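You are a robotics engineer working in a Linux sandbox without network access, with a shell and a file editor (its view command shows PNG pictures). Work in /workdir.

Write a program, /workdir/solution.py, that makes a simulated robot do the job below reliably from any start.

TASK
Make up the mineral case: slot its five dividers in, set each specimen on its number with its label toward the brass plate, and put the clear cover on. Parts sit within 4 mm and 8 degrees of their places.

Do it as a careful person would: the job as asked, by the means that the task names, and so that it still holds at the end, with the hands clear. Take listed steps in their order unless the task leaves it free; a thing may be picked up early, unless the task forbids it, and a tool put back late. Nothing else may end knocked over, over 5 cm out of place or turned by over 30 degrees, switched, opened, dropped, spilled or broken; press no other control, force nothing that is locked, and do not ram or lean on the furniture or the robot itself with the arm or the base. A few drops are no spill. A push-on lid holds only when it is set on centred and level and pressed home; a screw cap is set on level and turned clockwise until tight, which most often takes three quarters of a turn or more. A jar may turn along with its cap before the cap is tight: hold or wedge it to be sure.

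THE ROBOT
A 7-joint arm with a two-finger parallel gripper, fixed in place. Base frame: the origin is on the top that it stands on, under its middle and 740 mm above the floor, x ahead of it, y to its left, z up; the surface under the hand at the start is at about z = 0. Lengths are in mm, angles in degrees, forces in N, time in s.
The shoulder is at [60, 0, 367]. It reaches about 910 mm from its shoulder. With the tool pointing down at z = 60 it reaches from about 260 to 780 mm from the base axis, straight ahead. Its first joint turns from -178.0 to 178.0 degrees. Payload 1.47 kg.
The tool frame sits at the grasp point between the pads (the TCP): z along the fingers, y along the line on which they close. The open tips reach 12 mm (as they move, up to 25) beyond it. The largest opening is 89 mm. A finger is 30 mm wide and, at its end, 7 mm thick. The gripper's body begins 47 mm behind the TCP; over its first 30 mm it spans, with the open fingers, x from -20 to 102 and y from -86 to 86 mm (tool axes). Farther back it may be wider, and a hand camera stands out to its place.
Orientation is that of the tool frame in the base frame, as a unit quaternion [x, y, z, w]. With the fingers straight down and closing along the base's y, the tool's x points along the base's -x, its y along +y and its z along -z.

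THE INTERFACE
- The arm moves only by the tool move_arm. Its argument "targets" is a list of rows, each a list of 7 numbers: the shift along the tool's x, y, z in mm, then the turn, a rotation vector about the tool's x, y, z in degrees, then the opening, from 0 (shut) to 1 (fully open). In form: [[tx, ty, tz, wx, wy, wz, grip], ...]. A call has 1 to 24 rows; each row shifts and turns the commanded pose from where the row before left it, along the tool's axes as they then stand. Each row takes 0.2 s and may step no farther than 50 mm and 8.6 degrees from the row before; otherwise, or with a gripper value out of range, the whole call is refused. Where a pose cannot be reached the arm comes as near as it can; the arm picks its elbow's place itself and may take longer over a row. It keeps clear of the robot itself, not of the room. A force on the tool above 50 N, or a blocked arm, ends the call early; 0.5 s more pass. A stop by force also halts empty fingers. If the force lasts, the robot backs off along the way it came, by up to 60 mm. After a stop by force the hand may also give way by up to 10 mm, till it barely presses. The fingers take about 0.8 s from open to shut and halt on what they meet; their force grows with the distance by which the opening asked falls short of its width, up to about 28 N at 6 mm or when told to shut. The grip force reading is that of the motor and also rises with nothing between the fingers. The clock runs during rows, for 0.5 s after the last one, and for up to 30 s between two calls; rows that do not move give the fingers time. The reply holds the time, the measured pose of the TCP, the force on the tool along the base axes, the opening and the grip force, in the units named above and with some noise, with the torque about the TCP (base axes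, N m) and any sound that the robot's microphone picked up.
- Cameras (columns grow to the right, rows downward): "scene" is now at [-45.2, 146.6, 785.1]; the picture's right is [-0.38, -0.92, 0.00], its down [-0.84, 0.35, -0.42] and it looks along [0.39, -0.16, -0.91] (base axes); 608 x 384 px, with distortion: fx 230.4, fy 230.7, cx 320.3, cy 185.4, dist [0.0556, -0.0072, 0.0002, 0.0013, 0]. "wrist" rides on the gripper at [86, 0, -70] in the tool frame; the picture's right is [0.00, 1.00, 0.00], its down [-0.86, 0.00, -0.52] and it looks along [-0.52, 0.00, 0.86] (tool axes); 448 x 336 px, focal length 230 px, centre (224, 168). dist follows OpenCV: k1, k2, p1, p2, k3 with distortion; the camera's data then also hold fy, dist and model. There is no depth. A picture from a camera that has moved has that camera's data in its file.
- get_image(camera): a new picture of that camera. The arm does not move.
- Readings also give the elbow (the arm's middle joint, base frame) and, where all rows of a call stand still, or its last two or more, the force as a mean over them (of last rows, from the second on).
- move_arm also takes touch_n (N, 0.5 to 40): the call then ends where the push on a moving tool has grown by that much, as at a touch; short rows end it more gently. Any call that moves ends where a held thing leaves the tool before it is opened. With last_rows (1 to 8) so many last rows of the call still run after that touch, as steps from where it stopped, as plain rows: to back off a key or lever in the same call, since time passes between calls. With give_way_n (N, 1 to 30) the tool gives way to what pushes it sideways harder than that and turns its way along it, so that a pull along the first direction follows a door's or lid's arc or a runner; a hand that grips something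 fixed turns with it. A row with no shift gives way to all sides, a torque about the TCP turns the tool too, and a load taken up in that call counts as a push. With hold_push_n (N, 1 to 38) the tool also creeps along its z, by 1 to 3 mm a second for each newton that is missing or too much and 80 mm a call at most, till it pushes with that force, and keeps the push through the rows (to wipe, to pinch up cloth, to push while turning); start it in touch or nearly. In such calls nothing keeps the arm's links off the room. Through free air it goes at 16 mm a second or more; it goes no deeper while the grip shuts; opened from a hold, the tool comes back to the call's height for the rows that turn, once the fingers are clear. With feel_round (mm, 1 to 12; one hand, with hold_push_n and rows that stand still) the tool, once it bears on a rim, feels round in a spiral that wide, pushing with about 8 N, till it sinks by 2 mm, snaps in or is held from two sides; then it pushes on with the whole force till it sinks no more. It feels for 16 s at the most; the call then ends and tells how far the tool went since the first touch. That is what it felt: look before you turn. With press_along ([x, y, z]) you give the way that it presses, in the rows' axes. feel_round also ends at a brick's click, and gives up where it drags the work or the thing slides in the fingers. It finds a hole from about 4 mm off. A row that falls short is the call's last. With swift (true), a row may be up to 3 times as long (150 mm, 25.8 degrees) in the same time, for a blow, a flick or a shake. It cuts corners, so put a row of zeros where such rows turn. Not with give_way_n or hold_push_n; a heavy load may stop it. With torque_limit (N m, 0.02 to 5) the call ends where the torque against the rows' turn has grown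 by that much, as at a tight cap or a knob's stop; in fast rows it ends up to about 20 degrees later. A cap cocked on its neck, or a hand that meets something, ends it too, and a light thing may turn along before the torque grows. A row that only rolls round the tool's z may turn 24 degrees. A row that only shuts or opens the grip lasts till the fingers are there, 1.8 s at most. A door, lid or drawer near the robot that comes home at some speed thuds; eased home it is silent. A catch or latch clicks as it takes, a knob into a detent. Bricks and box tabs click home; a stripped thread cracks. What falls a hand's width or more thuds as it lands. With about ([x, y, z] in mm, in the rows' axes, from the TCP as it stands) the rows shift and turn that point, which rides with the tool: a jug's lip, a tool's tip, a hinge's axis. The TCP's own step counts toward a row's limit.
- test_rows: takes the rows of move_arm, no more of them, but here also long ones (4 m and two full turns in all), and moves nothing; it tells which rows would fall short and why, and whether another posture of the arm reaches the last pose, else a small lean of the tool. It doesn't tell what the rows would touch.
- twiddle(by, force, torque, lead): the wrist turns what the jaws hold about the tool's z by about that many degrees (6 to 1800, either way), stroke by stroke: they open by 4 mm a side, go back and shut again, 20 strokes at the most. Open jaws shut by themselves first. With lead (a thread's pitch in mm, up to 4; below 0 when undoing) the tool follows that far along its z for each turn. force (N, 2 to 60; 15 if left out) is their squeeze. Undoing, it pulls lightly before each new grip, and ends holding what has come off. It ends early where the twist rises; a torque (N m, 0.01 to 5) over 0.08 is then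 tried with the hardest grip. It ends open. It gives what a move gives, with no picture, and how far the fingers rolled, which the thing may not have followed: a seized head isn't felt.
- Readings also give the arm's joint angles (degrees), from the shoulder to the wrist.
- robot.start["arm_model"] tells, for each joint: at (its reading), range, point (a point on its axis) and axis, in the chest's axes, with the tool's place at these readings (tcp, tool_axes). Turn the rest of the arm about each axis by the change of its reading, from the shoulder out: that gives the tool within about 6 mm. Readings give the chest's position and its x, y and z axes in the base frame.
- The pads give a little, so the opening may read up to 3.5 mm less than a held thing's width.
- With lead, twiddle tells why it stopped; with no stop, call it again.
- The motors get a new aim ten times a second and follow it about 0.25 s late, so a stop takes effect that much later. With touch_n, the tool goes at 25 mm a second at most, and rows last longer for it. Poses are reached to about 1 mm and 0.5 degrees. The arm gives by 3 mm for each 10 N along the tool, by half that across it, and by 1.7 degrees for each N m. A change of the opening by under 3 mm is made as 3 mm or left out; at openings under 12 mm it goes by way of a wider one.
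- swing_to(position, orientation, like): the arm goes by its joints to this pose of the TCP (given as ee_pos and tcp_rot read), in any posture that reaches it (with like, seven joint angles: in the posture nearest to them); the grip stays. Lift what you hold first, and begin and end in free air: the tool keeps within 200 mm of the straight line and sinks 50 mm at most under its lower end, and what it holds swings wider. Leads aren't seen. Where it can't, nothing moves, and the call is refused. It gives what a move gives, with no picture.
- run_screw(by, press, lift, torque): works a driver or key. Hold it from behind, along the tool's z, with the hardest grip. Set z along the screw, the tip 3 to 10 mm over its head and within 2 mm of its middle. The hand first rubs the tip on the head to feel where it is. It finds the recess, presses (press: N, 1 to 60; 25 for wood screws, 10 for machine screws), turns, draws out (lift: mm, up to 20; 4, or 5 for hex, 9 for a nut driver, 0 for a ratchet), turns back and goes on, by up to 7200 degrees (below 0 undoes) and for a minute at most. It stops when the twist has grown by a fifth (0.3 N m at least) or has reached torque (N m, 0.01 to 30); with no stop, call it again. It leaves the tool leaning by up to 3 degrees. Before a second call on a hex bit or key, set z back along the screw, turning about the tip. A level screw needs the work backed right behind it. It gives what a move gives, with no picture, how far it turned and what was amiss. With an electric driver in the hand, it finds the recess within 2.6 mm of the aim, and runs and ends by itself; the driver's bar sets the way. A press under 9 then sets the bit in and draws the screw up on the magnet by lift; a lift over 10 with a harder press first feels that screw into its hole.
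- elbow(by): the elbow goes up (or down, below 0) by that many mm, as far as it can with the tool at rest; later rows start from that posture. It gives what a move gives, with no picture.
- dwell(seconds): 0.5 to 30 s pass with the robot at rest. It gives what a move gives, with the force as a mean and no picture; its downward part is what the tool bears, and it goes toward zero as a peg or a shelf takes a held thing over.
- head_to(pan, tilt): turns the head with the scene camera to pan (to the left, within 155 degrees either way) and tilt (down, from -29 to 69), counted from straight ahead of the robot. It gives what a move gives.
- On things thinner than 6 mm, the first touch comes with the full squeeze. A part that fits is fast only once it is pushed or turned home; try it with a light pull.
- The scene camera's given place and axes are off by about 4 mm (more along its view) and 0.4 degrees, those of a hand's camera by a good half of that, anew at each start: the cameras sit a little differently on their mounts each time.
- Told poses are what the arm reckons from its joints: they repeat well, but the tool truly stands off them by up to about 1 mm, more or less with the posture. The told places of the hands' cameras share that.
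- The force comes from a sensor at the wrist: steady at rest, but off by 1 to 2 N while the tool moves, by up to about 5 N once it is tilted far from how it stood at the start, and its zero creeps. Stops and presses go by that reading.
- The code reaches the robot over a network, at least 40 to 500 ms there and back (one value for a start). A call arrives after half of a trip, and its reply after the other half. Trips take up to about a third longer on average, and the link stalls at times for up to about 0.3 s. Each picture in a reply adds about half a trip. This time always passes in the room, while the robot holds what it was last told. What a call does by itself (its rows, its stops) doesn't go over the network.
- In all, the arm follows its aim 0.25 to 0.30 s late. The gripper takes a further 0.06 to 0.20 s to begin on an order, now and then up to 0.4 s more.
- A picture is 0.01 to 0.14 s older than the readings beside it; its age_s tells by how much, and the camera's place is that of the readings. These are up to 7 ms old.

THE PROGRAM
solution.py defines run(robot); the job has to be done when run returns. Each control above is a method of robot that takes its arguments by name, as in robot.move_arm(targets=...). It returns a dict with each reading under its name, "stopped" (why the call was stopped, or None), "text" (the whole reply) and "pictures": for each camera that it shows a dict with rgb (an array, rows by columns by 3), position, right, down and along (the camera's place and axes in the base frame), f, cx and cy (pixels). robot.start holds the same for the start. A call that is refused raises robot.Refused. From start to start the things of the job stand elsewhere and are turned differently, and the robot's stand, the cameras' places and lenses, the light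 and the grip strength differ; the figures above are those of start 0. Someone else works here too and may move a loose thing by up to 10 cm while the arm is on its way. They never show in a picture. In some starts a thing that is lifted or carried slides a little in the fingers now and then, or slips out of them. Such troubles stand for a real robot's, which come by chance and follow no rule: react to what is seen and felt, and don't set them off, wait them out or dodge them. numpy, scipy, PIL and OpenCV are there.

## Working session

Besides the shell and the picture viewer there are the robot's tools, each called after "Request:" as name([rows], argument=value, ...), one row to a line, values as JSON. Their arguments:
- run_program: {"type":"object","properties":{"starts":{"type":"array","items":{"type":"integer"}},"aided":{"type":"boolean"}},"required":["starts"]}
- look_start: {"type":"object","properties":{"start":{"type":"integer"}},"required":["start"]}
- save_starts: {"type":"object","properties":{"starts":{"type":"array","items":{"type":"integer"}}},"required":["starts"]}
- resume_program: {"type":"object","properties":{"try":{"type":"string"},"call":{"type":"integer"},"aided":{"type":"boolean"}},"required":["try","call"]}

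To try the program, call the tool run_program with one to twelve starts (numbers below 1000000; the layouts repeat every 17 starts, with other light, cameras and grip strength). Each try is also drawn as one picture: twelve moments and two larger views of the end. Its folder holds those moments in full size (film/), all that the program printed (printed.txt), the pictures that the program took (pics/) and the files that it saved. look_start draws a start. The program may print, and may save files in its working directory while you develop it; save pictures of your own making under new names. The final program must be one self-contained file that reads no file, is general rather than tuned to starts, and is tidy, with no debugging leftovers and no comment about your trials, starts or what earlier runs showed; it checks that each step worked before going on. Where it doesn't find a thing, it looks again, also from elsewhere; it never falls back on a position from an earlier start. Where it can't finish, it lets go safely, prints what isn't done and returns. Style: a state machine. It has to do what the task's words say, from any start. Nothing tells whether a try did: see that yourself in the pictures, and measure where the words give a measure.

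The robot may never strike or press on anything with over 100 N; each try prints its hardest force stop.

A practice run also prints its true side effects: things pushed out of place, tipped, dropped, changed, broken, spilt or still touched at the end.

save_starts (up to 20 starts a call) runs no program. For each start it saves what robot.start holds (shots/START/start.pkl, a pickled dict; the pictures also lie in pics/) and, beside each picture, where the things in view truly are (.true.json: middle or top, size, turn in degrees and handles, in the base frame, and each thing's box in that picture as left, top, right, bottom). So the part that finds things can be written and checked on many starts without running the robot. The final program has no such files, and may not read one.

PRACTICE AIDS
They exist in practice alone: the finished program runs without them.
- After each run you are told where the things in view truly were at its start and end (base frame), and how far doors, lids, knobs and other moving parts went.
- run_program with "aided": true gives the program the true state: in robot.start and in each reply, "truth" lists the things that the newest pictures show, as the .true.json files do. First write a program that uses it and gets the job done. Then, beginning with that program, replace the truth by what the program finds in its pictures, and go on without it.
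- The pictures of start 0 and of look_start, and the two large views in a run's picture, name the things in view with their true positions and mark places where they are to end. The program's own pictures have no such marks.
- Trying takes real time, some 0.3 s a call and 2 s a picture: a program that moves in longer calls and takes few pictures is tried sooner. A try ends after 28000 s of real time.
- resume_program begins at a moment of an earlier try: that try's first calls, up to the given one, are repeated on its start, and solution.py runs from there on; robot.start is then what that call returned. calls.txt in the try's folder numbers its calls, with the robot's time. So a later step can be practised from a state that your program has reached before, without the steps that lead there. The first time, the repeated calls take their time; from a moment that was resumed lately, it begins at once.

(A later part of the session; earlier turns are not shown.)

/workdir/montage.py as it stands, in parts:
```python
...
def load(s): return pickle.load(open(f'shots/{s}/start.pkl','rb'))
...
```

View /workdir/view/m_a.png

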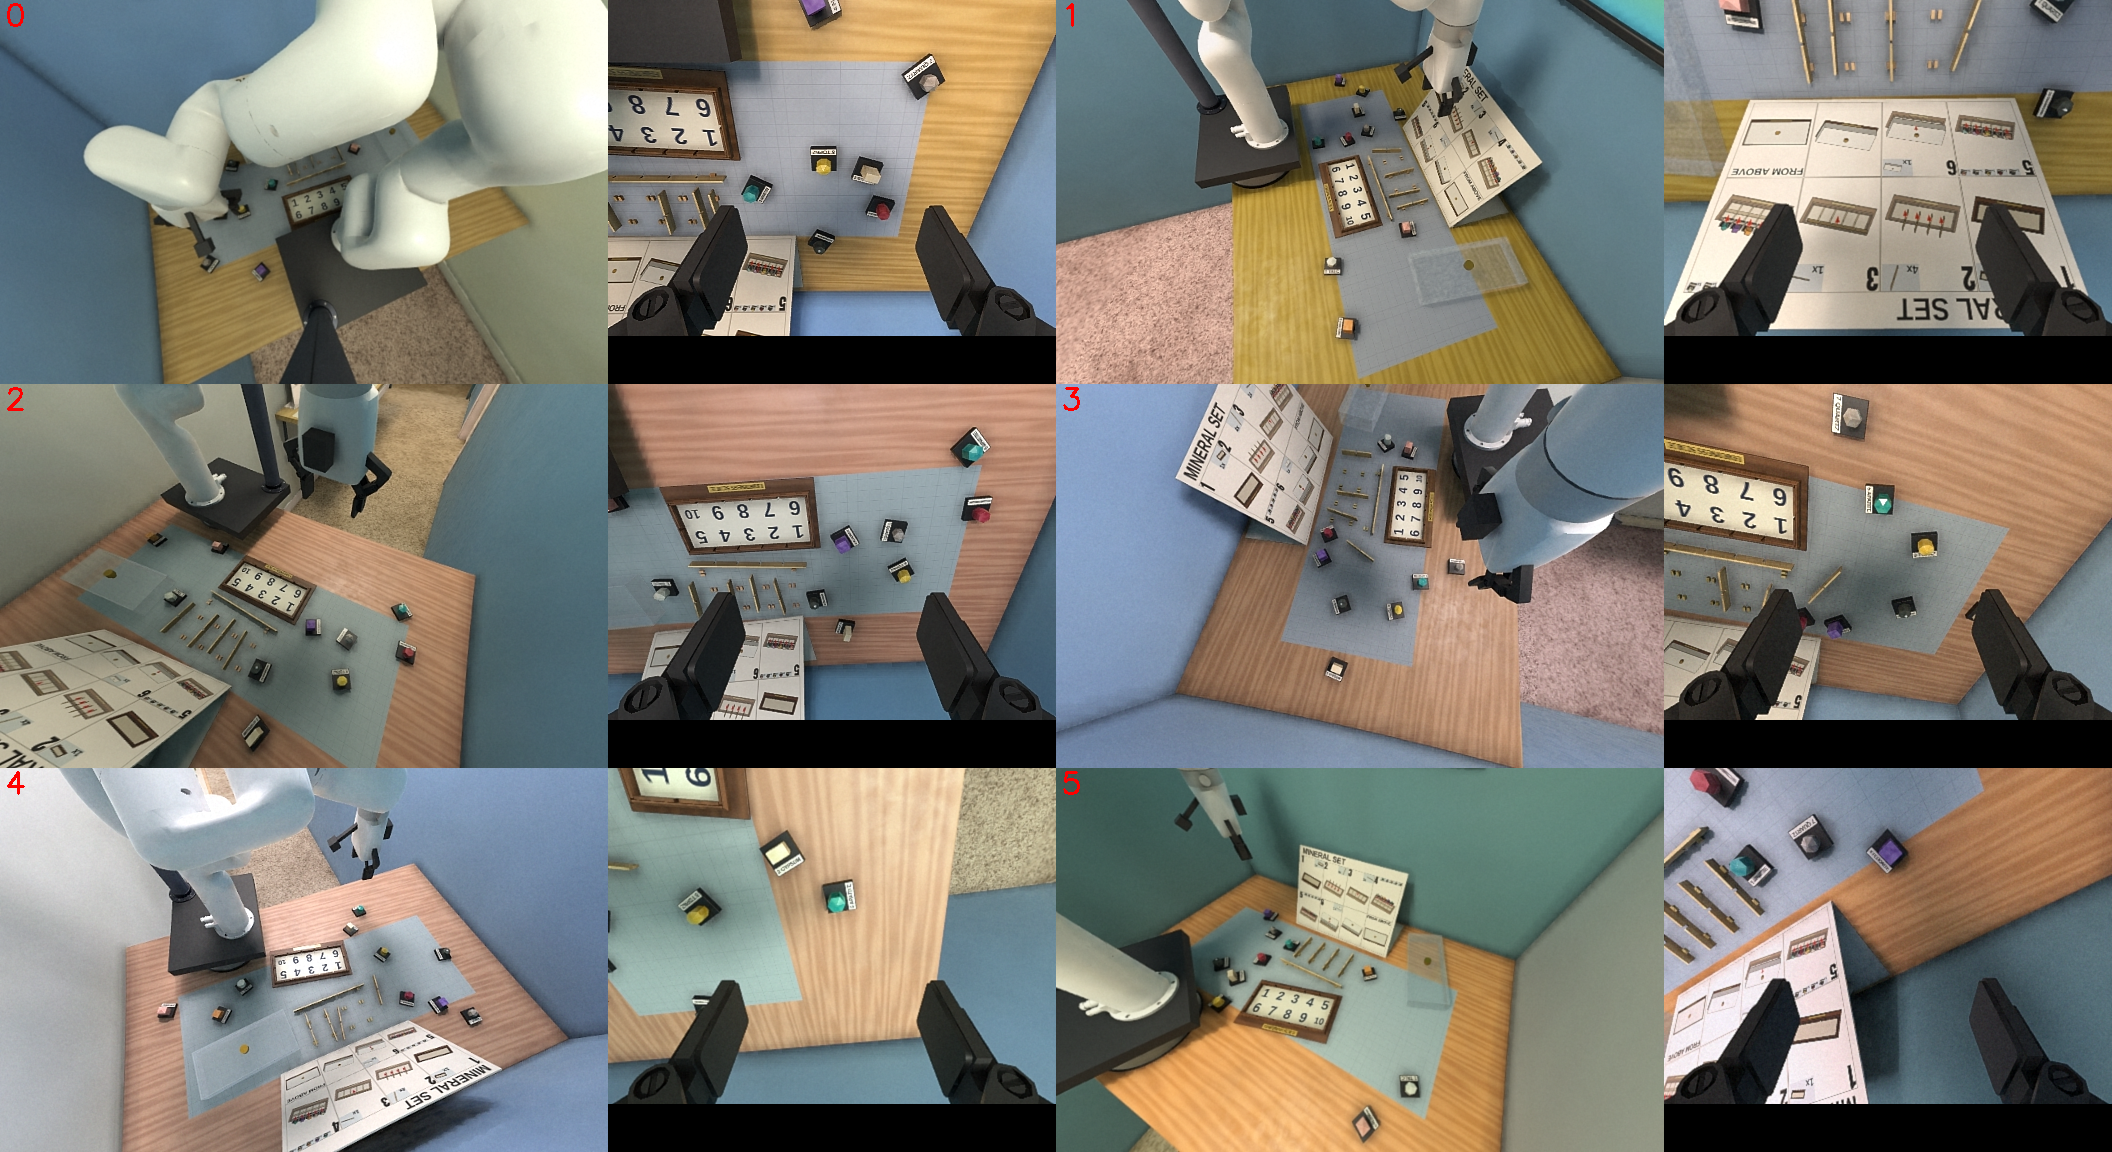

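View /workdir/view/m_b.png

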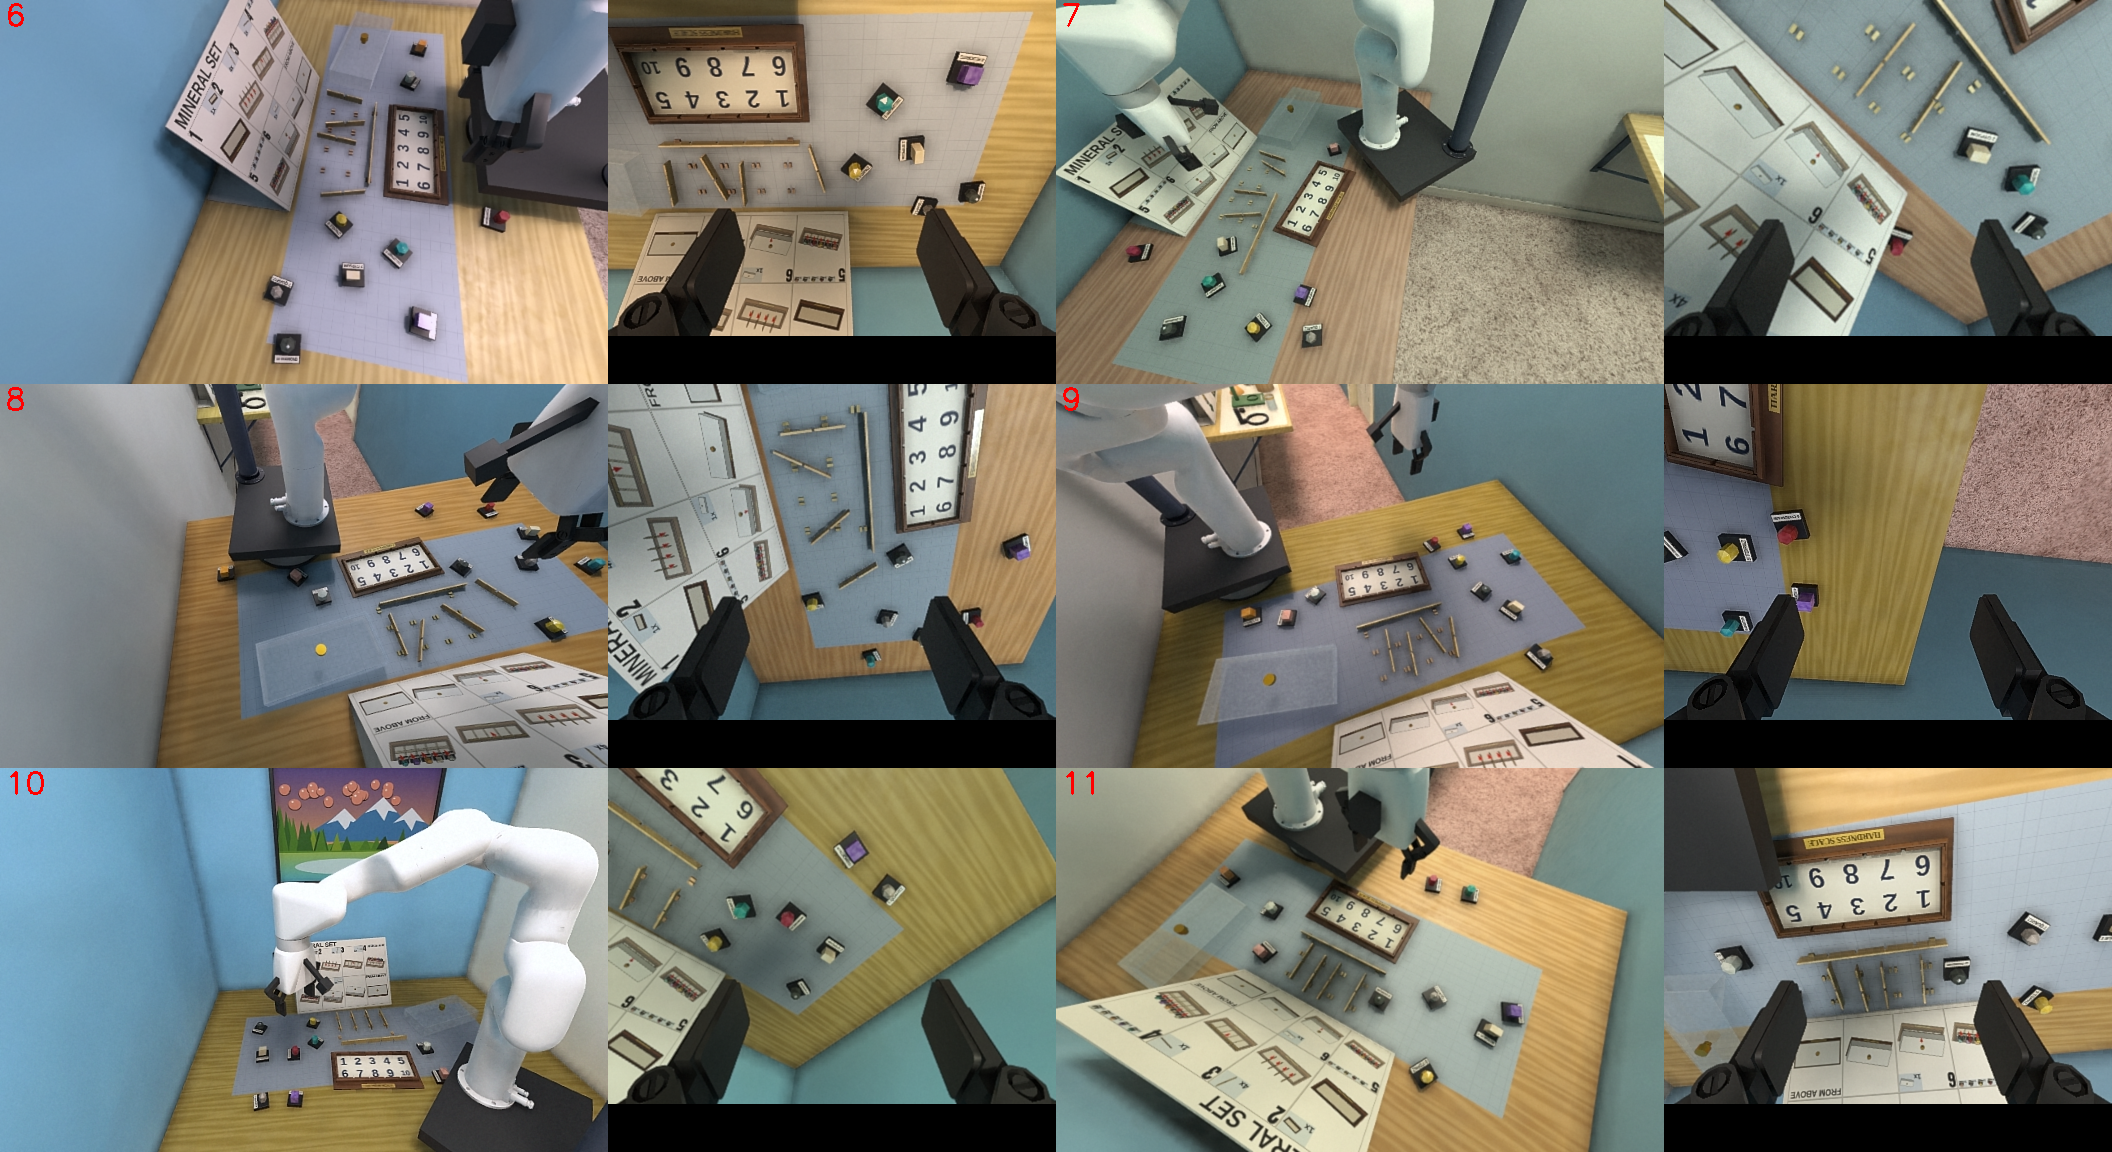

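View /workdir/view/m_c.png

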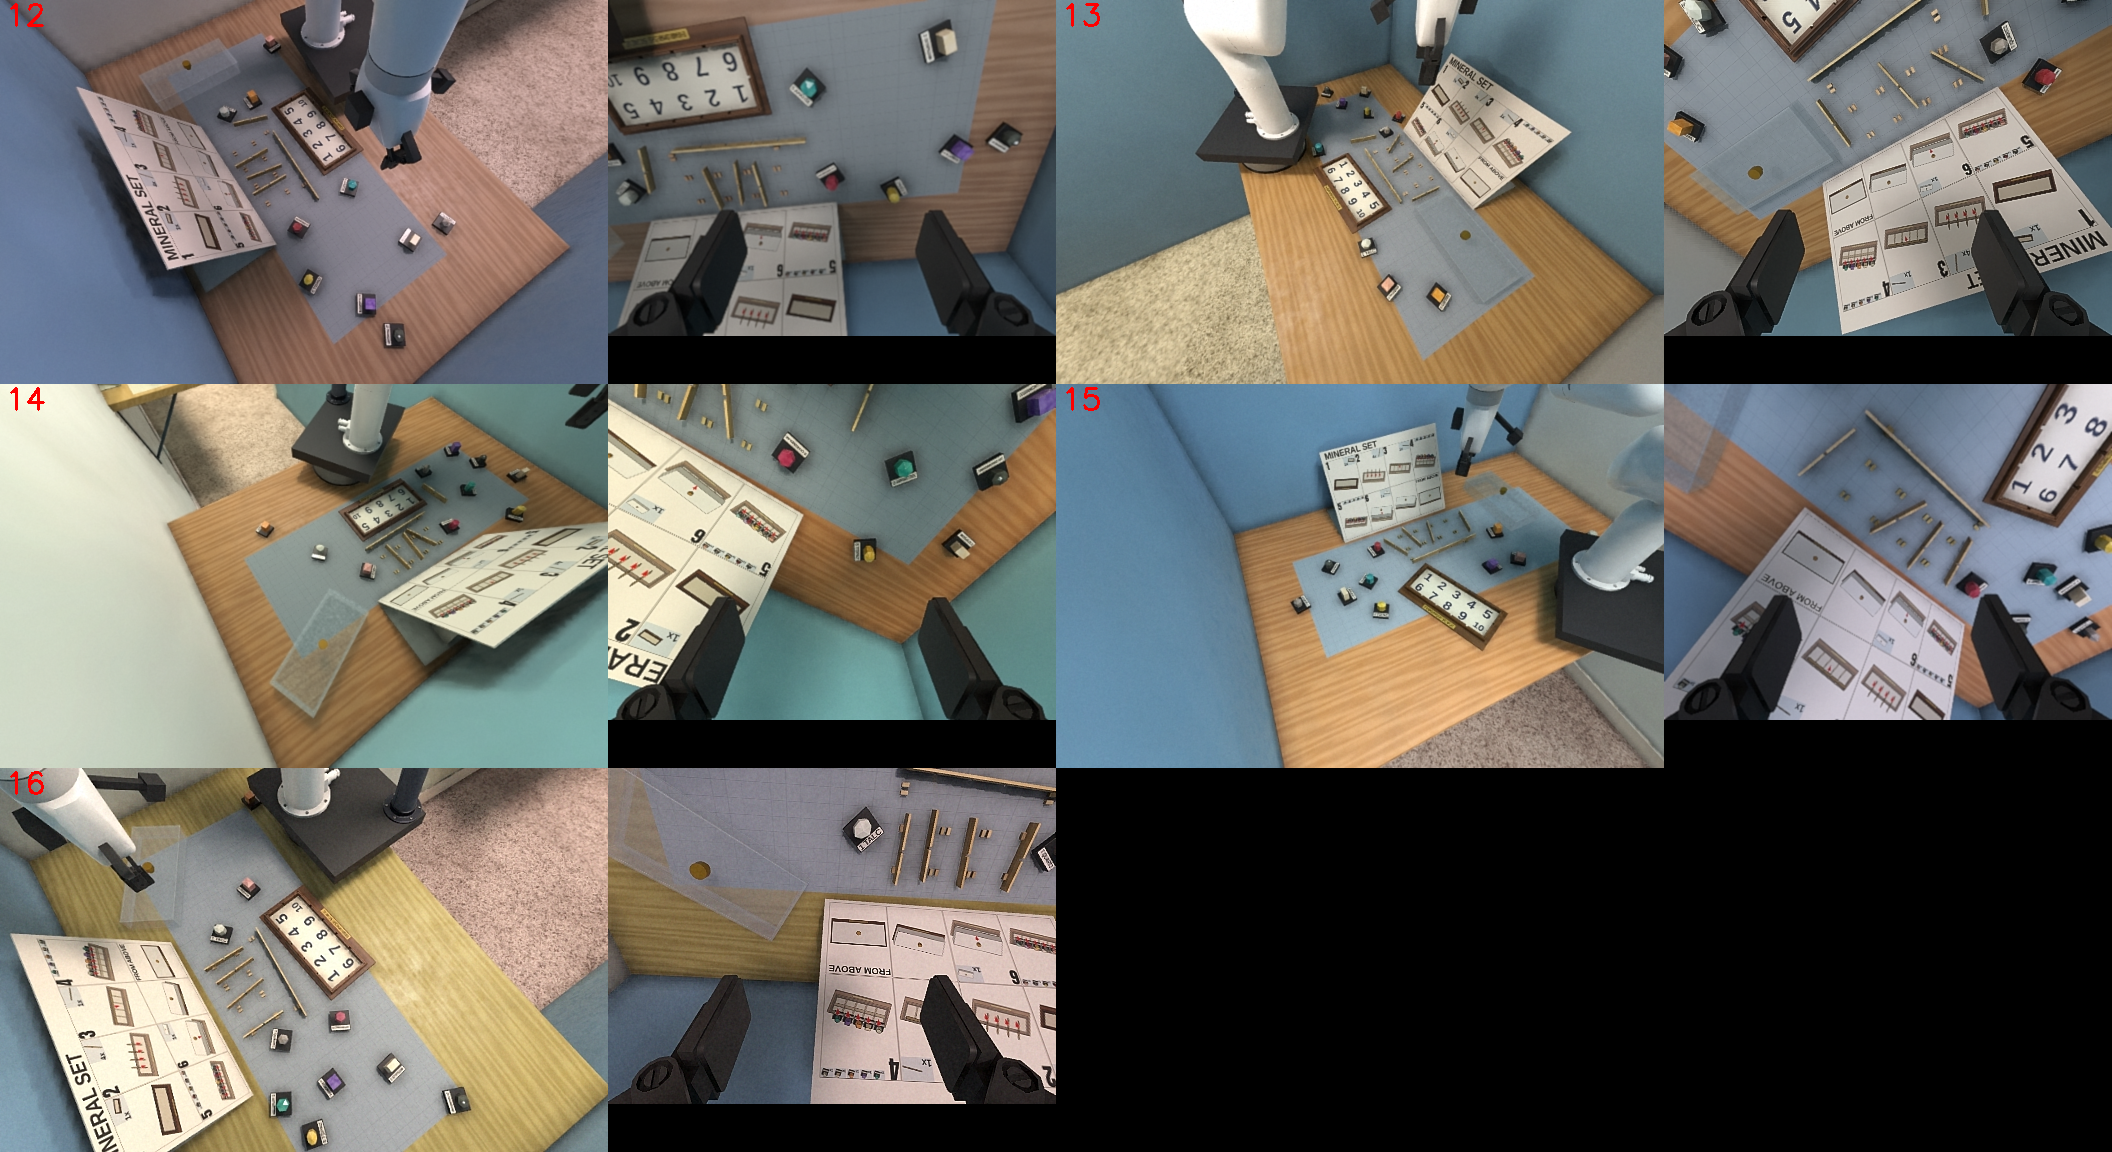

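```bash
cd /workdir; cat > tab.py <<'E'
import json, numpy as np
for s in range(17):
    T={}
    for c in ('scene','wrist'):
        for t in json.load(open(f'shots/{s}/pics/000_{c}.true.json'))['things']:
            T[(t['name'],tuple(t['centre']))]=t
    print('== start',s,len(T))
    L=[]
    for t in T.values():
        c=t['centre']
        n=t['name'].replace(' specimen','').replace(' divider','')
        ex={k:v for k,v in t.items() if k not in('name','centre','size','yaw','tilt','foot_top_z','box')}
        if n in('mineral case','long','case cover'):
            print(' ',n,c,t['size'],t['yaw'],t['tilt'],t['foot_top_z'],'r',round(np.hypot(c[0],c[1])),ex)
        else: L.append(f"{n[:5]}({c[0]:.0f},{c[1]:.0f} r{np.hypot(c[0],c[1]):.0f} y{t['yaw']:.0f} {t['size'][0]:.0f}x{t['size'][2]:.0f}{' TILT' if t['tilt'] else ''})")
    print('  ',' '.join(L))
E
python3 tab.py
```

```text
== start 0 15
  mineral case [224.0, 26.0, 9.0] [273.0, 141.0, 19.0] -93.0 0 [0.0, 19.0] r 226 {}
  long [335.0, 4.0, 9.0] [243.0, 3.0, 18.0] -90.0 0 [0.0, 18.0] r 335 {}
  case cover [371.0, -326.0, 33.0] [263.0, 119.0, 66.0] -2.0 0 [0.0, 66.0] r 494 {}
   short(413,94 r424 y0 99x18) short(408,66 r413 y-2 99x18) short(414,-2 r414 y-8 99x18) short(406,-115 r422 y-3 99x18) gypsu(320,374 r492 y73 42x37) fluor(81,297 r308 y-156 42x34) apati(360,178 r402 y149 42x37) felds(385,-179 r425 y42 42x37) quart(168,440 r471 y-51 42x39) topaz(296,300 r421 y-89 42x38) corun(403,405 r571 y73 42x36) diamo(493,291 r572 y-119 42x34)
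== start 1 16
  mineral case [257.0, -208.0, 2.0] [273.0, 141.0, 19.0] -89.0 0 [-7.0, 12.0] r 331 {}
  long [355.0, -215.0, 2.0] [243.0, 3.0, 18.0] -89.0 0 [-7.0, 11.0] r 415 {}
   short(420,-83 r428 y-15 99x18) short(432,-183 r469 y1 99x18) short(424,-261 r498 y-2 99x18) short(435,-303 r530 y1 99x18) talc(168,-421 r453 y-14 42x37) gypsu(371,131 r393 y92 42x37) calci(173,-570 r596 y-110 42x34) fluor(341,322 r469 y69 42x34) apati(200,17 r201 y176 42x37) felds(393,-376 r544 y83 42x37) quart(382,25 r383 y62 42x39) topaz(416,238 r479 y140 42x38) corun(300,1 r300 y-78 42x36) diamo(517,71 r522 y-5 42x34)
== start 2 16
  mineral case [210.0, 355.0, 8.0] [273.0, 141.0, 19.0] -86.0 0 [-1.0, 18.0] r 412 {}
  long [309.0, 343.0, 8.0] [243.0, 3.0, 18.0] -91.0 0 [-1.0, 17.0] r 462 {}
   short(390,343 r519 y1 99x18) short(400,399 r565 y8 99x18) short(403,291 r497 y-1 99x18) short(410,202 r457 y-4 99x18) talc(374,143 r400 y-90 42x37) gypsu(503,551 r746 y-12 42x37) calci(253,-93 r270 y178 42x34) fluor(251,544 r599 y-149 42x34) apati(85,740 r745 y-131 42x37) felds(171,118 r208 y-77 42x37) quart(233,638 r679 y-7 42x39) topaz(325,666 r741 y-56 42x38) corun(187,783 r805 y-84 42x36) diamo(407,484 r632 y-169 42x34)
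== start 3 16
  mineral case [267.0, 138.0, 3.0] [272.0, 141.0, 19.0] -101.0 0 [-6.0, 12.0] r 301 {}
  long [367.0, 111.0, 3.0] [243.0, 3.0, 18.0] -102.0 0 [-6.0, 11.0] r 383 {}
  case cover [369.0, -297.0, 26.0] [262.0, 118.0, 66.0] -113.0 0 [-6.0, 59.0] r 474 {}
   short(433,280 r516 y-42 99x18) short(445,91 r454 y-14 99x18) short(481,157 r506 y-26 99x18) short(425,-63 r430 y-13 99x18) talc(323,-94 r336 y119 42x37) gypsu(507,583 r773 y155 42x37) fluor(543,292 r617 y113 42x34) apati(271,384 r470 y-4 42x37) felds(249,-57 r255 y-116 42x37) quart(165,349 r386 y-11 42x39) topaz(349,457 r575 y95 42x38) corun(522,217 r565 y19 42x36) diamo(492,429 r653 y105 42x34)
== start 4 16
  mineral case [274.0, -149.0, 1.0] [273.0, 141.0, 19.0] 176.0 0 [-8.0, 11.0] r 312 {}
  long [307.0, -289.0, 1.0] [243.0, 3.0, 18.0] -172.0 0 [-8.0, 10.0] r 422 {}
   short(466,-301 r555 y-96 99x18) short(321,-372 r491 y-95 99x18) short(288,-371 r470 y-82 99x18) short(228,-371 r435 y-82 99x18) talc(44,-184 r189 y30 42x37) gypsu(455,-52 r458 y120 42x37) calci(-28,-260 r262 y58 42x34) fluor(633,-391 r744 y-78 42x34) apati(513,24 r514 y-169 42x37) felds(-187,-204 r277 y165 42x37) quart(713,-445 r840 y5 42x39) topaz(530,-182 r560 y-56 42x38) corun(547,-351 r650 y-28 42x36) diamo(737,-230 r772 y-95 42x34)
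== start 5 16
  mineral case [321.0, -166.0, 8.0] [271.0, 140.0, 19.0] -45.0 0 [-1.0, 18.0] r 361 {}
  long [413.0, -84.0, 8.0] [241.0, 3.0, 18.0] -59.0 0 [-1.0, 17.0] r 421 {}
   short(433,33 r434 y31 99x18) short(464,-18 r464 y31 99x18) short(495,-69 r500 y31 99x18) short(527,-120 r540 y31 99x18) talc(496,-501 r705 y147 42x36) gypsu(214,24 r215 y83 42x37) calci(575,-191 r606 y-18 42x34) fluor(381,258 r460 y44 42x34) apati(400,65 r405 y128 42x37) felds(377,-502 r628 y96 42x37) quart(363,156 r395 y-60 42x39) topaz(157,-40 r162 y-154 42x38) corun(297,56 r302 y-136 42x36) diamo(183,107 r212 y80 42x33)
== start 6 16
  mineral case [238.0, 83.0, 5.0] [273.0, 141.0, 19.0] -89.0 0 [-5.0, 14.0] r 252 {}
  long [343.0, 80.0, 4.0] [243.0, 3.0, 18.0] -89.0 0 [-5.0, 13.0] r 352 {}
  case cover [402.0, -230.0, 28.0] [263.0, 119.0, 66.0] -99.0 0 [-5.0, 61.0] r 463 {}
   short(396,231 r458 y15 99x18) short(431,86 r439 y-6 99x18) short(416,36 r418 y13 99x18) short(430,-55 r434 y-10 99x18) talc(258,-140 r294 y-112 42x37) gypsu(354,400 r534 y7 42x37) calci(238,-278 r366 y-11 42x34) fluor(222,458 r509 y-97 42x34) apati(271,343 r437 y145 42x37) quart(488,451 r664 y-10 42x39) topaz(394,304 r498 y144 42x38) corun(78,236 r249 y79 42x36) diamo(450,537 r701 y-172 42x34)
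== start 7 16
  mineral case [312.0, 36.0, 5.0] [273.0, 141.0, 19.0] -145.0 0 [-4.0, 15.0] r 314 {}
  long [489.0, 42.0, 5.0] [243.0, 3.0, 18.0] -133.0 0 [-4.0, 14.0] r 491 {}
  case cover [226.0, -321.0, 29.0] [263.0, 119.0, 66.0] -140.0 0 [-4.0, 62.0] r 393 {}
   short(513,-32 r514 y-31 99x18) short(471,-96 r481 y-41 99x18) short(361,-197 r411 y-55 99x18) short(377,-144 r404 y-67 99x18) gypsu(579,36 r580 y-103 42x37) fluor(461,268 r533 y-140 42x34) apati(637,117 r648 y-175 42x37) felds(174,-110 r206 y-13 42x37) quart(483,355 r599 y-28 42x39) topaz(578,269 r638 y-74 42x38) corun(768,-73 r771 y-115 42x36) diamo(736,161 r753 y-24 42x34) miner(577,-254 r630 y-139 390x246)
== start 8 16
  mineral case [284.0, -132.0, 0.0] [273.0, 141.0, 19.0] -169.0 0 [-9.0, 10.0] r 313 {}
  long [346.0, -236.0, 0.0] [243.0, 3.0, 18.0] -172.0 0 [-9.0, 9.0] r 419 {}
   short(531,-247 r586 y-52 99x18) short(415,-307 r516 y-48 99x18) short(300,-350 r461 y-113 99x18) short(250,-331 r415 y-83 99x18) talc(81,-215 r230 y-169 42x37) gypsu(727,-63 r730 y168 42x37) calci(-177,-116 r212 y-175 42x34) fluor(459,72 r465 y-150 42x34) apati(812,-191 r834 y-156 42x37) felds(21,-148 r149 y134 42x37) quart(661,-166 r682 y168 42x39) topaz(607,-347 r699 y106 42x38) corun(657,41 r658 y15 42x36) diamo(482,-161 r508 y125 42x34)
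== start 9 16
  mineral case [370.0, -215.0, 6.0] [273.0, 141.0, 19.0] 167.0 0 [-4.0, 15.0] r 428 {}
  long [362.0, -347.0, 5.0] [243.0, 3.0, 18.0] 172.0 0 [-4.0, 14.0] r 501 {}
   short(460,-452 r645 y-116 99x18) short(411,-426 r592 y-83 99x18) short(342,-443 r560 y-107 99x18) short(296,-413 r508 y-105 99x18) talc(170,-189 r254 y-151 42x37) gypsu(643,-457 r789 y-70 42x37) calci(0,-179 r179 y-6 42x34) fluor(706,-181 r729 y-6 42x34) apati(771,-321 r835 y175 42x37) felds(83,-222 r237 y-115 42x37) quart(618,-574 r843 y-78 42x39) topaz(611,-267 r667 y177 42x38) corun(573,-177 r600 y-84 42x36) diamo(610,-379 r718 y-162 42x34)
== start 10 16
  mineral case [334.0, 63.0, 4.0] [269.0, 139.0, 19.0] -138.0 0 [-6.0, 13.0] r 340 {}
  long [396.0, -41.0, 3.0] [240.0, 3.0, 18.0] -132.0 0 [-6.0, 12.0] r 398 {}
  case cover [269.0, -322.0, 27.0] [259.0, 117.0, 65.0] -117.0 0 [-6.0, 59.0] r 420 {}
   short(550,-34 r551 y-43 98x18) short(510,-77 r516 y-43 98x18) short(470,-122 r486 y-43 98x18) short(430,-165 r461 y-43 98x18) talc(247,-127 r278 y52 42x36) gypsu(641,266 r694 y-129 42x37) fluor(449,301 r541 y37 42x34) apati(548,103 r558 y5 42x37) felds(165,-47 r172 y133 42x37) quart(516,369 r634 y146 42x38) topaz(620,36 r621 y19 42x37) corun(568,192 r600 y136 42x36) diamo(751,192 r775 y-157 42x33)
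== start 11 16
  mineral case [168.0, 282.0, 6.0] [273.0, 141.0, 19.0] -83.0 0 [-3.0, 16.0] r 328 {}
  long [275.0, 302.0, 6.0] [243.0, 3.0, 18.0] -81.0 0 [-3.0, 15.0] r 408 {}
   short(336,391 r516 y8 99x18) short(350,324 r477 y7 99x18) short(357,284 r456 y9 99x18) short(352,238 r425 y9 99x18) talc(292,74 r301 y11 42x37) gypsu(233,678 r717 y93 42x37) calci(289,-92 r303 y85 42x34) fluor(162,702 r720 y-152 42x34) apati(-62,478 r482 y-159 42x37) felds(387,146 r414 y-97 42x37) quart(236,546 r595 y-117 42x39) topaz(383,607 r718 y-25 42x38) corun(-33,380 r381 y-156 42x36) diamo(313,447 r546 y-84 42x34)
== start 12 16
  mineral case [197.0, 220.0, 9.0] [273.0, 141.0, 19.0] -82.0 0 [-1.0, 18.0] r 295 {}
  long [302.0, 299.0, 8.0] [243.0, 3.0, 18.0] -85.0 0 [-1.0, 17.0] r 425 {}
   short(389,324 r506 y6 99x18) short(386,283 r479 y-3 99x18) short(401,228 r461 y6 99x18) short(357,112 r374 y-12 99x18) talc(409,56 r413 y-49 42x37) gypsu(139,618 r633 y25 42x37) calci(324,48 r328 y97 42x34) fluor(311,693 r760 y60 42x34) apati(203,428 r474 y46 42x37) felds(182,-127 r222 y-165 42x37) quart(41,622 r623 y-68 42x39) topaz(402,593 r716 y-147 42x38) corun(370,464 r593 y-57 42x36) diamo(288,773 r825 y62 42x34)
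== start 13 16
  mineral case [297.0, -159.0, 3.0] [273.0, 141.0, 19.0] -53.0 0 [-7.0, 12.0] r 337 {}
  long [396.0, -100.0, 2.0] [243.0, 3.0, 18.0] -59.0 0 [-7.0, 11.0] r 408 {}
   short(322,57 r327 y19 99x18) short(439,42 r441 y65 99x18) short(470,-53 r473 y44 99x18) short(538,-171 r565 y30 99x18) talc(366,-346 r504 y21 42x37) gypsu(305,344 r460 y165 42x37) calci(545,-450 r707 y51 42x34) fluor(212,256 r332 y-94 42x34) apati(164,-9 r164 y-69 42x37) felds(427,-438 r612 y47 42x37) quart(406,102 r419 y-144 42x39) topaz(332,203 r389 y95 42x38) corun(456,187 r493 y156 42x36) diamo(136,331 r358 y-14 42x34)
== start 14 16
  mineral case [211.0, -139.0, 8.0] [273.0, 141.0, 19.0] -122.0 0 [-2.0, 17.0] r 253 {}
  long [277.0, -213.0, 7.0] [243.0, 3.0, 18.0] -120.0 0 [-2.0, 16.0] r 349 {}
   short(349,-11 r349 y-23 99x18) short(342,-244 r420 y-37 99x18) short(356,-203 r410 y-7 99x18) short(311,-300 r432 y-27 99x18) talc(92,-389 r400 y12 42x37) gypsu(584,180 r611 y-128 42x37) calci(-106,-389 r403 y-95 42x34) fluor(356,217 r417 y-59 42x34) apati(450,51 r453 y112 42x37) felds(248,-381 r455 y101 42x37) quart(289,75 r299 y-129 42x39) topaz(598,4 r598 y4 42x38) corun(426,-123 r443 y-131 42x36) diamo(454,195 r494 y-57 42x34)
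== start 15 16
  mineral case [377.0, 165.0, 2.0] [273.0, 141.0, 19.0] 161.0 0 [-7.0, 12.0] r 412 {}
  long [442.0, -24.0, 2.0] [243.0, 3.0, 18.0] -130.0 0 [-7.0, 11.0] r 443 {}
   short(559,-29 r560 y-31 99x18) short(593,32 r594 y-18 99x18) short(507,-76 r513 y-60 99x18) short(412,-173 r447 y-56 99x18) talc(31,-234 r236 y129 42x37) gypsu(655,262 r705 y-37 42x37) calci(307,-158 r345 y123 42x34) fluor(292,-6 r292 y-40 42x34) apati(621,189 r649 y83 42x37) felds(223,-67 r233 y5 42x37) quart(765,335 r835 y-33 42x39) topaz(547,268 r609 y-163 42x38) corun(646,68 r650 y142 42x36) diamo(749,185 r772 y-89 42x34)
== start 16 16
  mineral case [236.0, 275.0, 1.0] [273.0, 141.0, 19.0] -88.0 0 [-8.0, 11.0] r 362 {}
  long [351.0, 287.0, 1.0] [243.0, 3.0, 18.0] -97.0 0 [-8.0, 10.0] r 453 {}
   short(450,364 r579 y-3 99x18) short(444,282 r526 y4 99x18) short(434,223 r488 y0 99x18) short(438,184 r475 y-3 99x18) talc(410,126 r429 y131 42x37) gypsu(289,602 r668 y-177 42x37) calci(127,-160 r204 y-85 42x34) fluor(407,548 r683 y91 42x34) apati(512,515 r726 y56 42x37) felds(290,63 r297 y100 42x37) quart(439,414 r603 y47 42x39) topaz(490,600 r775 y-112 42x38) corun(313,461 r557 y146 42x36) diamo(226,727 r761 y63 42x34)
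```

```bash
cd /workdir; cat > solution.py <<'E'
import numpy as np, time, os, pickle
from scipy.spatial.transform import Rotation as Rot
def down(yaw, tilt=0):
    return Rot.from_euler('z',yaw,degrees=True)*Rot.from_quat([0,1,0,0])*Rot.from_euler('y',tilt,degrees=True)
def run(robot):
    print(os.getcwd(), [m for m in dir(robot) if not m.startswith('_')])
    T={}
    print(robot.start['truth'])
    t0=time.time()
    r=robot.move_arm(targets=[[0,0,-10,0,0,0,1]])
    print(time.time()-t0, r['text'], list(r.keys()), list(r['pictures'].keys()))
    def cam_at(pos, yaw, tilt):
        R=down(yaw,tilt)
        p=np.array(pos)-R.apply([86,0,-70])
        t0=time.time()
        try:
            r=robot.swing_to(position=p.tolist(), orientation=R.as_quat().tolist())
        except robot.Refused as e:
            print('refused',e); return
        print(time.time()-t0, p, r['text'])
        t0=time.time()
        r=robot.get_image(camera='wrist')
        print(time.time()-t0, r['t'], {k:v for k,v in r['pictures']['wrist'].items() if k!='rgb'})
    cam_at([236,275,220],0,31)
    cam_at([236,275,160],90,31)
    cam_at([340,275,140],180,10)
    cam_at([430,275,200],0,31)
    cam_at([440,380,130],-90,0)
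    cam_at([270,287,130],0,0)
    cam_at([470,250,330],0,-5)
    print(robot.test_rows(targets=[[0,0,-10,0,0,0,1],[500,0,0,0,0,0,1]]))
E
```

```text
(no output)
```

Request:
run_program(starts=[16], aided=true)

```text
start 16: the program crashed; ended at 4 s after 3 calls; force stops 0; side effects: none; picture: runs/003_start16/film.png
truly, at the start (base frame, mm): mineral case middle [236.0, 275.0, 1.0], turned -88.0 degrees; short divider middle [450.0, 364.0, 1.0], turned -3.0 degrees; short divider middle [444.0, 282.0, 1.0], turned 4.0 degrees; short divider middle [434.0, 223.0, 1.0], turned 0.0 degrees; short divider middle [438.0, 184.0, 1.0], turned -3.0 degrees; long divider middle [351.0, 287.0, 1.0], turned -97.0 degrees; talc specimen middle [410.0, 126.0, 10.0], turned 131.0 degrees; gypsum specimen middle [289.0, 602.0, 10.0], turned -177.0 degrees; calcite specimen middle [127.0, -160.0, 9.0], turned -85.0 degrees; fluorite specimen middle [407.0, 548.0, 9.0], turned 91.0 degrees; apatite specimen middle [512.0, 515.0, 10.0], turned 56.0 degrees; feldspar specimen middle [290.0, 63.0, 10.0], turned 100.0 degrees; quartz specimen middle [439.0, 414.0, 11.0], turned 47.0 degrees; topaz specimen middle [490.0, 600.0, 11.0], turned -112.0 degrees; corundum specimen middle [313.0, 461.0, 10.0], turned 146.0 degrees; diamond specimen middle [226.0, 727.0, 9.0], turned 63.0 degrees
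truly, at the end (base frame, mm): mineral case middle [236.0, 275.0, 1.0], turned -88.0 degrees; short divider middle [450.0, 364.0, 1.0], turned -3.0 degrees; short divider middle [444.0, 282.0, 1.0], turned 4.0 degrees; short divider middle [434.0, 223.0, 1.0], turned 0.0 degrees; short divider middle [438.0, 184.0, 1.0], turned -3.0 degrees; long divider middle [351.0, 287.0, 1.0], turned -97.0 degrees; gypsum specimen middle [289.0, 602.0, 10.0], turned -177.0 degrees; calcite specimen middle [127.0, -160.0, 9.0], turned -85.0 degrees; fluorite specimen middle [407.0, 548.0, 9.0], turned 91.0 degrees; apatite specimen middle [512.0, 515.0, 10.0], turned 56.0 degrees; feldspar specimen middle [290.0, 63.0, 10.0], turned 100.0 degrees; quartz specimen middle [439.0, 414.0, 11.0], turned 47.0 degrees; topaz specimen middle [490.0, 600.0, 11.0], turned -112.0 degrees; corundum specimen middle [313.0, 461.0, 10.0], turned 146.0 degrees; diamond specimen middle [226.0, 727.0, 9.0], turned 63.0 degrees; case cover middle [453.0, -96.0, 25.0], turned -124.0 degrees
p_z': [-8.0, 26.0]}, {'name': 'apatite specimen', 'centre': [512.0, 515.0, 10.0], 'size': [42.0, 42.0, 37.0], 'yaw': 56.0, 'tilt': 0, 'foot_top_z': [-8.0, 29.0]}, {'name': 'feldspar specimen', 'centre': [290.0, 63.0, 10.0], 'size': [42.0, 42.0, 37.0], 'yaw': 100.0, 'tilt': 0, 'foot_top_z': [-8.0, 29.0]}, {'name': 'quartz specimen', 'centre': [439.0, 414.0, 11.0], 'size': [42.0, 42.0, 39.0], 'yaw': 47.0, 'tilt': 0, 'foot_top_z': [-8.0, 31.0]}, {'name': 'topaz specimen', 'centre': [490.0, 600.0, 11.0], 'size': [42.0, 42.0, 38.0], 'yaw': -112.0, 'tilt': 0, 'foot_top_z': [-8.0, 30.0]}, {'name': 'corundum specimen', 'centre': [313.0, 461.0, 10.0], 'size': [42.0, 42.0, 36.0], 'yaw': 146.0, 'tilt': 0, 'foot_top_z': [-8.0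, 28.0]}, {'name': 'diamond specimen', 'centre': [226.0, 727.0, 9.0], 'size': [42.0, 42.0, 34.0], 'yaw': 63.0, 'tilt': 0, 'foot_top_z': [-8.0, 25.0]}]
0.3707146644592285 t: 0.8
ee_pos: [454.7, 83.8, 298.9]
tcp_rot: [-0.001, 1.0, 0.001, 0.0]
wrist_force: [0.0, -0.3, -0.1]
wrist_torque: [0.05, 0.0, 0.01]
finger_gap: 88.9
grasp_force: 0.0
joint angles: [88.3, -33.1, -67.9, 131.3, -33.4, 66.5, -141.1]
elbow: [104.1, -145.0, 623.0]
joints allow a turn about the tool's z of: [340.0, -50.0]
chest position: [0.0, 0.1, 367.1]
chest axes: [[1.0, 0.0, 0.0], [0.0, 1.0, 0.0], [0.0, 0.0, 1.0]] ['stopped', 'text', 't', 'ee_pos', 'tcp_rot', 'wrist_force', 'wrist_torque', 'finger_gap', 'grasp_force', 'joint angles', 'elbow', "joints allow a turn about the tool's z of", 'chest position', 'chest axes', 'truth', 'pictures'] []
1.3604161739349365 [273.66372262 275.         115.70501451] t: 3.8
ee_pos: [273.4, 275.2, 115.3]
tcp_rot: [-0.003, 0.964, -0.001, -0.267]
wrist_force: [-0.1, -0.7, 0.3]
wrist_torque: [0.11, -0.02, -0.07]
finger_gap: 88.9
grasp_force: 0.1
joint angles: [-0.6, 24.3, 41.3, 134.2, 5.2, 51.2, -142.9]
elbow: [216.9, 33.1, 618.1]
chest position: [0.0, 0.1, 367.1]
chest axes: [[1.0, 0.0, 0.0], [0.0, 1.0, 0.0], [0.0, 0.0, 1.0]]
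Traceback (most recent call last):
  File "solution.py", line 24, in run
    cam_at([236,275,220],0,31)
    ~~~~~~^^^^^^^^^^^^^^^^^^^^
  File "solution.py", line 23, in cam_at
    print(time.time()-t0, r['t'], {k:v for k,v in r['pictures']['wrist'].items() if k!='rgb'})
                          ~^^^^^
KeyError: 't'
```

```bash
cd /workdir; sed -i "s/print(time.time()-t0, r\['t'\], /print(time.time()-t0, list(r), r['text'], /; /start\['truth'\]/d" solution.py; head -c 400 runs/003_start16/printed.txt; ls runs/003_start16 runs/003_start16/*/; cat runs/003_start16/calls.txt
```

```text
/workdir/runs/003_start16 ['Refused', 'start']
[{'name': 'mineral case', 'centre': [236.0, 275.0, 1.0], 'size': [273.0, 141.0, 19.0], 'yaw': -88.0, 'tilt': 0, 'foot_top_z': [-8.0, 11.0]}, {'name': 'short divider', 'centre': [450.0, 364.0, 1.0], 'size': [99.0, 3.0, 18.0], 'yaw': -3.0, 'tilt': 0, 'foot_top_z': [-8.0, 10.0]}, {'name': 'short divider', 'centre': [444.0, 282.0, 1.0], 'size': [99.0, 3.0runs/003_start16:
calls.txt
film
film.png
pics
printed.txt
solution.py

runs/003_start16/film/:
00_0s.png
01_0s.png
02_0s.png
03_0s.png
04_0s.png
05_0s.png
06_4s.png
07_4s.png
08_4s.png
09_4s.png
10_4s.png
11_4s.png

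runs/003_start16/pics/:
000_scene.json
000_scene.png
000_wrist.json
000_wrist.png
003_wrist.json
003_wrist.png
1 0.8 s move_arm
2 3.8 s swing_to
3 3.9 s get_image
```

Request:
run_program(starts=[16])

```text
start 16: the program ran to its end; ended at 20 s after 16 calls; force stops 0; side effects: none; picture: runs/004_start16/film.png
truly, at the start (base frame, mm): mineral case middle [236.0, 275.0, 1.0], turned -88.0 degrees; short divider middle [450.0, 364.0, 1.0], turned -3.0 degrees; short divider middle [444.0, 282.0, 1.0], turned 4.0 degrees; short divider middle [434.0, 223.0, 1.0], turned 0.0 degrees; short divider middle [438.0, 184.0, 1.0], turned -3.0 degrees; long divider middle [351.0, 287.0, 1.0], turned -97.0 degrees; talc specimen middle [410.0, 126.0, 10.0], turned 131.0 degrees; gypsum specimen middle [289.0, 602.0, 10.0], turned -177.0 degrees; calcite specimen middle [127.0, -160.0, 9.0], turned -85.0 degrees; fluorite specimen middle [407.0, 548.0, 9.0], turned 91.0 degrees; apatite specimen middle [512.0, 515.0, 10.0], turned 56.0 degrees; feldspar specimen middle [290.0, 63.0, 10.0], turned 100.0 degrees; quartz specimen middle [439.0, 414.0, 11.0], turned 47.0 degrees; topaz specimen middle [490.0, 600.0, 11.0], turned -112.0 degrees; corundum specimen middle [313.0, 461.0, 10.0], turned 146.0 degrees; diamond specimen middle [226.0, 727.0, 9.0], turned 63.0 degrees
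truly, at the end (base frame, mm): mineral case middle [236.0, 275.0, 1.0], turned -88.0 degrees; short divider middle [450.0, 364.0, 1.0], turned -3.0 degrees; short divider middle [444.0, 282.0, 1.0], turned 4.0 degrees; short divider middle [434.0, 223.0, 1.0], turned 0.0 degrees; short divider middle [438.0, 184.0, 1.0], turned -3.0 degrees; long divider middle [351.0, 287.0, 1.0], turned -97.0 degrees; talc specimen middle [410.0, 126.0, 10.0], turned 131.0 degrees; gypsum specimen middle [289.0, 602.0, 10.0], turned -177.0 degrees; calcite specimen middle [127.0, -160.0, 9.0], turned -85.0 degrees; fluorite specimen middle [407.0, 548.0, 9.0], turned 91.0 degrees; apatite specimen middle [512.0, 515.0, 10.0], turned 56.0 degrees; feldspar specimen middle [290.0, 63.0, 10.0], turned 100.0 degrees; quartz specimen middle [439.0, 414.0, 11.0], turned 47.0 degrees; topaz specimen middle [490.0, 600.0, 11.0], turned -112.0 degrees; corundum specimen middle [313.0, 461.0, 10.0], turned 146.0 degrees; diamond specimen middle [226.0, 727.0, 9.0], turned 63.0 degrees
808883667 ['stopped', 'text', 'taken', 'pictures'] taken {'position': array([429.3, 273.9, 198.4]), 'right': array([-0.0033,  1.    ,  0.0036]), 'down': array([1.    , 0.0033, 0.0045]), 'along': array([ 0.0045,  0.0036, -1.    ]), 'f': 230.0, 'cx': 224.0, 'cy': 168.0, 'age_s': 0.025}
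1.0619897842407227 [440. 294.  60.] t: 15.6
ee_pos: [440.2, 293.2, 60.3]
tcp_rot: [0.708, 0.707, 0.001, 0.001]
wrist_force: [0.1, -0.1, -0.4]
wrist_torque: [0.02, 0.03, 0.0]
finger_gap: 88.9
grasp_force: 0.2
joint angles: [62.5, 34.2, -22.9, 124.1, 28.9, 26.7, -72.8]
elbow: [172.9, 172.1, 581.9]
chest position: [0.0, 0.1, 367.1]
chest axes: [[1.0, 0.0, 0.0], [0.0, 1.0, 0.0], [0.0, 0.0, 1.0]]
0.327711820602417 ['stopped', 'text', 'taken', 'pictures'] taken {'position': array([439.6, 378.9, 129.1]), 'right': array([ 1.e+00, -3.e-04,  4.e-04]), 'down': array([-4.000e-04, -8.553e-01,  5.182e-01]), 'along': array([ 3.000e-04, -5.182e-01, -8.553e-01]), 'f': 230.0, 'cx': 224.0, 'cy': 168.0, 'age_s': 0.045}
0.8707880973815918 [356. 287.  60.] t: 17.7
ee_pos: [355.3, 287.3, 59.8]
tcp_rot: [-0.002, 1.0, 0.0, -0.002]
wrist_force: [0.0, -0.4, -0.1]
wrist_torque: [0.07, 0.01, 0.0]
finger_gap: 88.9
grasp_force: 0.0
joint angles: [33.1, 24.2, 9.1, 139.6, -12.4, 17.0, -126.9]
elbow: [196.0, 98.0, 613.1]
chest position: [0.0, 0.1, 367.1]
chest axes: [[1.0, 0.0, 0.0], [0.0, 1.0, 0.0], [0.0, 0.0, 1.0]]
0.32034945487976074 ['stopped', 'text', 'taken', 'pictures'] taken {'position': array([270.4, 286.9, 129.2]), 'right': array([-0.0023,  1.    , -0.0012]), 'down': array([0.8585, 0.0026, 0.5128]), 'along': array([ 5.128e-01,  1.000e-04, -8.585e-01]), 'f': 230.0, 'cx': 224.0, 'cy': 168.0, 'age_s': 0.026}
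0.9964840412139893 [561.77364603 250.         267.76176501] t: 20.2
ee_pos: [562.0, 249.6, 267.0]
tcp_rot: [-0.002, 0.999, 0.002, 0.044]
wrist_force: [-0.1, -0.3, -0.2]
wrist_torque: [0.04, 0.0, 0.0]
finger_gap: 88.9
grasp_force: 0.1
joint angles: [6.5, 18.6, 22.9, 106.1, -11.7, 52.8, -145.4]
elbow: [196.0, 35.9, 629.1]
chest position: [0.0, 0.1, 367.1]
chest axes: [[1.0, 0.0, 0.0], [0.0, 1.0, 0.0], [0.0, 0.0, 1.0]]
0.4777853488922119 ['stopped', 'text', 'taken', 'pictures'] taken {'position': array([470.9, 249. , 328.2]), 'right': array([-0.0049,  1.    ,  0.0021]), 'down': array([0.8079, 0.0027, 0.5893]), 'along': array([ 0.5893,  0.0046, -0.8079]), 'f': 230.0, 'cx': 224.0, 'cy': 168.0, 'age_s': 0.023}
{'stopped': None, 'text': 'every row is in reach', 'every row is in reach': '', 'pictures': {}}
```

```bash
cd /workdir; cat > mont.py <<'E'
import sys, cv2, numpy as np
def mont(files, out, cols=2, sc=2.0):
    ims=[cv2.imread(f) if isinstance(f,str) else f for f in files]
    ims=[cv2.resize(i,None,fx=sc,fy=sc,interpolation=cv2.INTER_CUBIC) for i in ims]
    h=max(i.shape[0] for i in ims); w=max(i.shape[1] for i in ims)
    rows=(len(ims)+cols-1)//cols
    M=np.zeros((rows*h,cols*w,3),np.uint8)
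    for k,i in enumerate(ims):
        M[k//cols*h:k//cols*h+i.shape[0],k%cols*w:k%cols*w+i.shape[1]]=i
    cv2.imwrite(out,M)
if __name__=='__main__':
    mont(sys.argv[4:],sys.argv[1],int(sys.argv[2]),float(sys.argv[3]))
E
cd runs/004_start16/pics; ls; python3 /workdir/mont.py /workdir/view/a.png 2 2 003_wrist.png 005_wrist.png 007_wrist.png 009_wrist.png;  python3 /workdir/mont.py /workdir/view/b.png 2 2 011_wrist.png 013_wrist.png 015_wrist.png
```

```text
000_scene.json
000_scene.png
000_wrist.json
000_wrist.png
003_wrist.json
003_wrist.png
006_wrist.json
006_wrist.png
008_wrist.json
008_wrist.png
011_wrist.json
011_wrist.png
013_wrist.json
013_wrist.png
015_wrist.json
015_wrist.png
018_wrist.json
018_wrist.png[ WARN:0@0.016] global loadsave.cpp:275 findDecoder imread_('005_wrist.png'): can't open/read file: check file path/integrity
[ WARN:0@0.016] global loadsave.cpp:275 findDecoder imread_('007_wrist.png'): can't open/read file: check file path/integrity
[ WARN:0@0.016] global loadsave.cpp:275 findDecoder imread_('009_wrist.png'): can't open/read file: check file path/integrity
Traceback (most recent call last):
  File "/workdir/mont.py", line 12, in <module>
    mont(sys.argv[4:],sys.argv[1],int(sys.argv[2]),float(sys.argv[3]))
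    ~~~~^^^^^^^^^^^^^^^^^^^^^^^^^^^^^^^^^^^^^^^^^^^^^^^^^^^^^^^^^^^^^^
  File "/workdir/mont.py", line 4, in mont
    ims=[cv2.resize(i,None,fx=sc,fy=sc,interpolation=cv2.INTER_CUBIC) for i in ims]
         ~~~~~~~~~~^^^^^^^^^^^^^^^^^^^^^^^^^^^^^^^^^^^^^^^^^^^^^^^^^^
cv2.error: OpenCV(4.12.0) /io/opencv/modules/imgproc/src/resize.cpp:4208: error: (-215:Assertion failed) !ssize.empty() in function 'resize'
```

View /workdir/view/a.png

```text
The path /workdir/view/a.png does not exist. Please provide a valid path.
```

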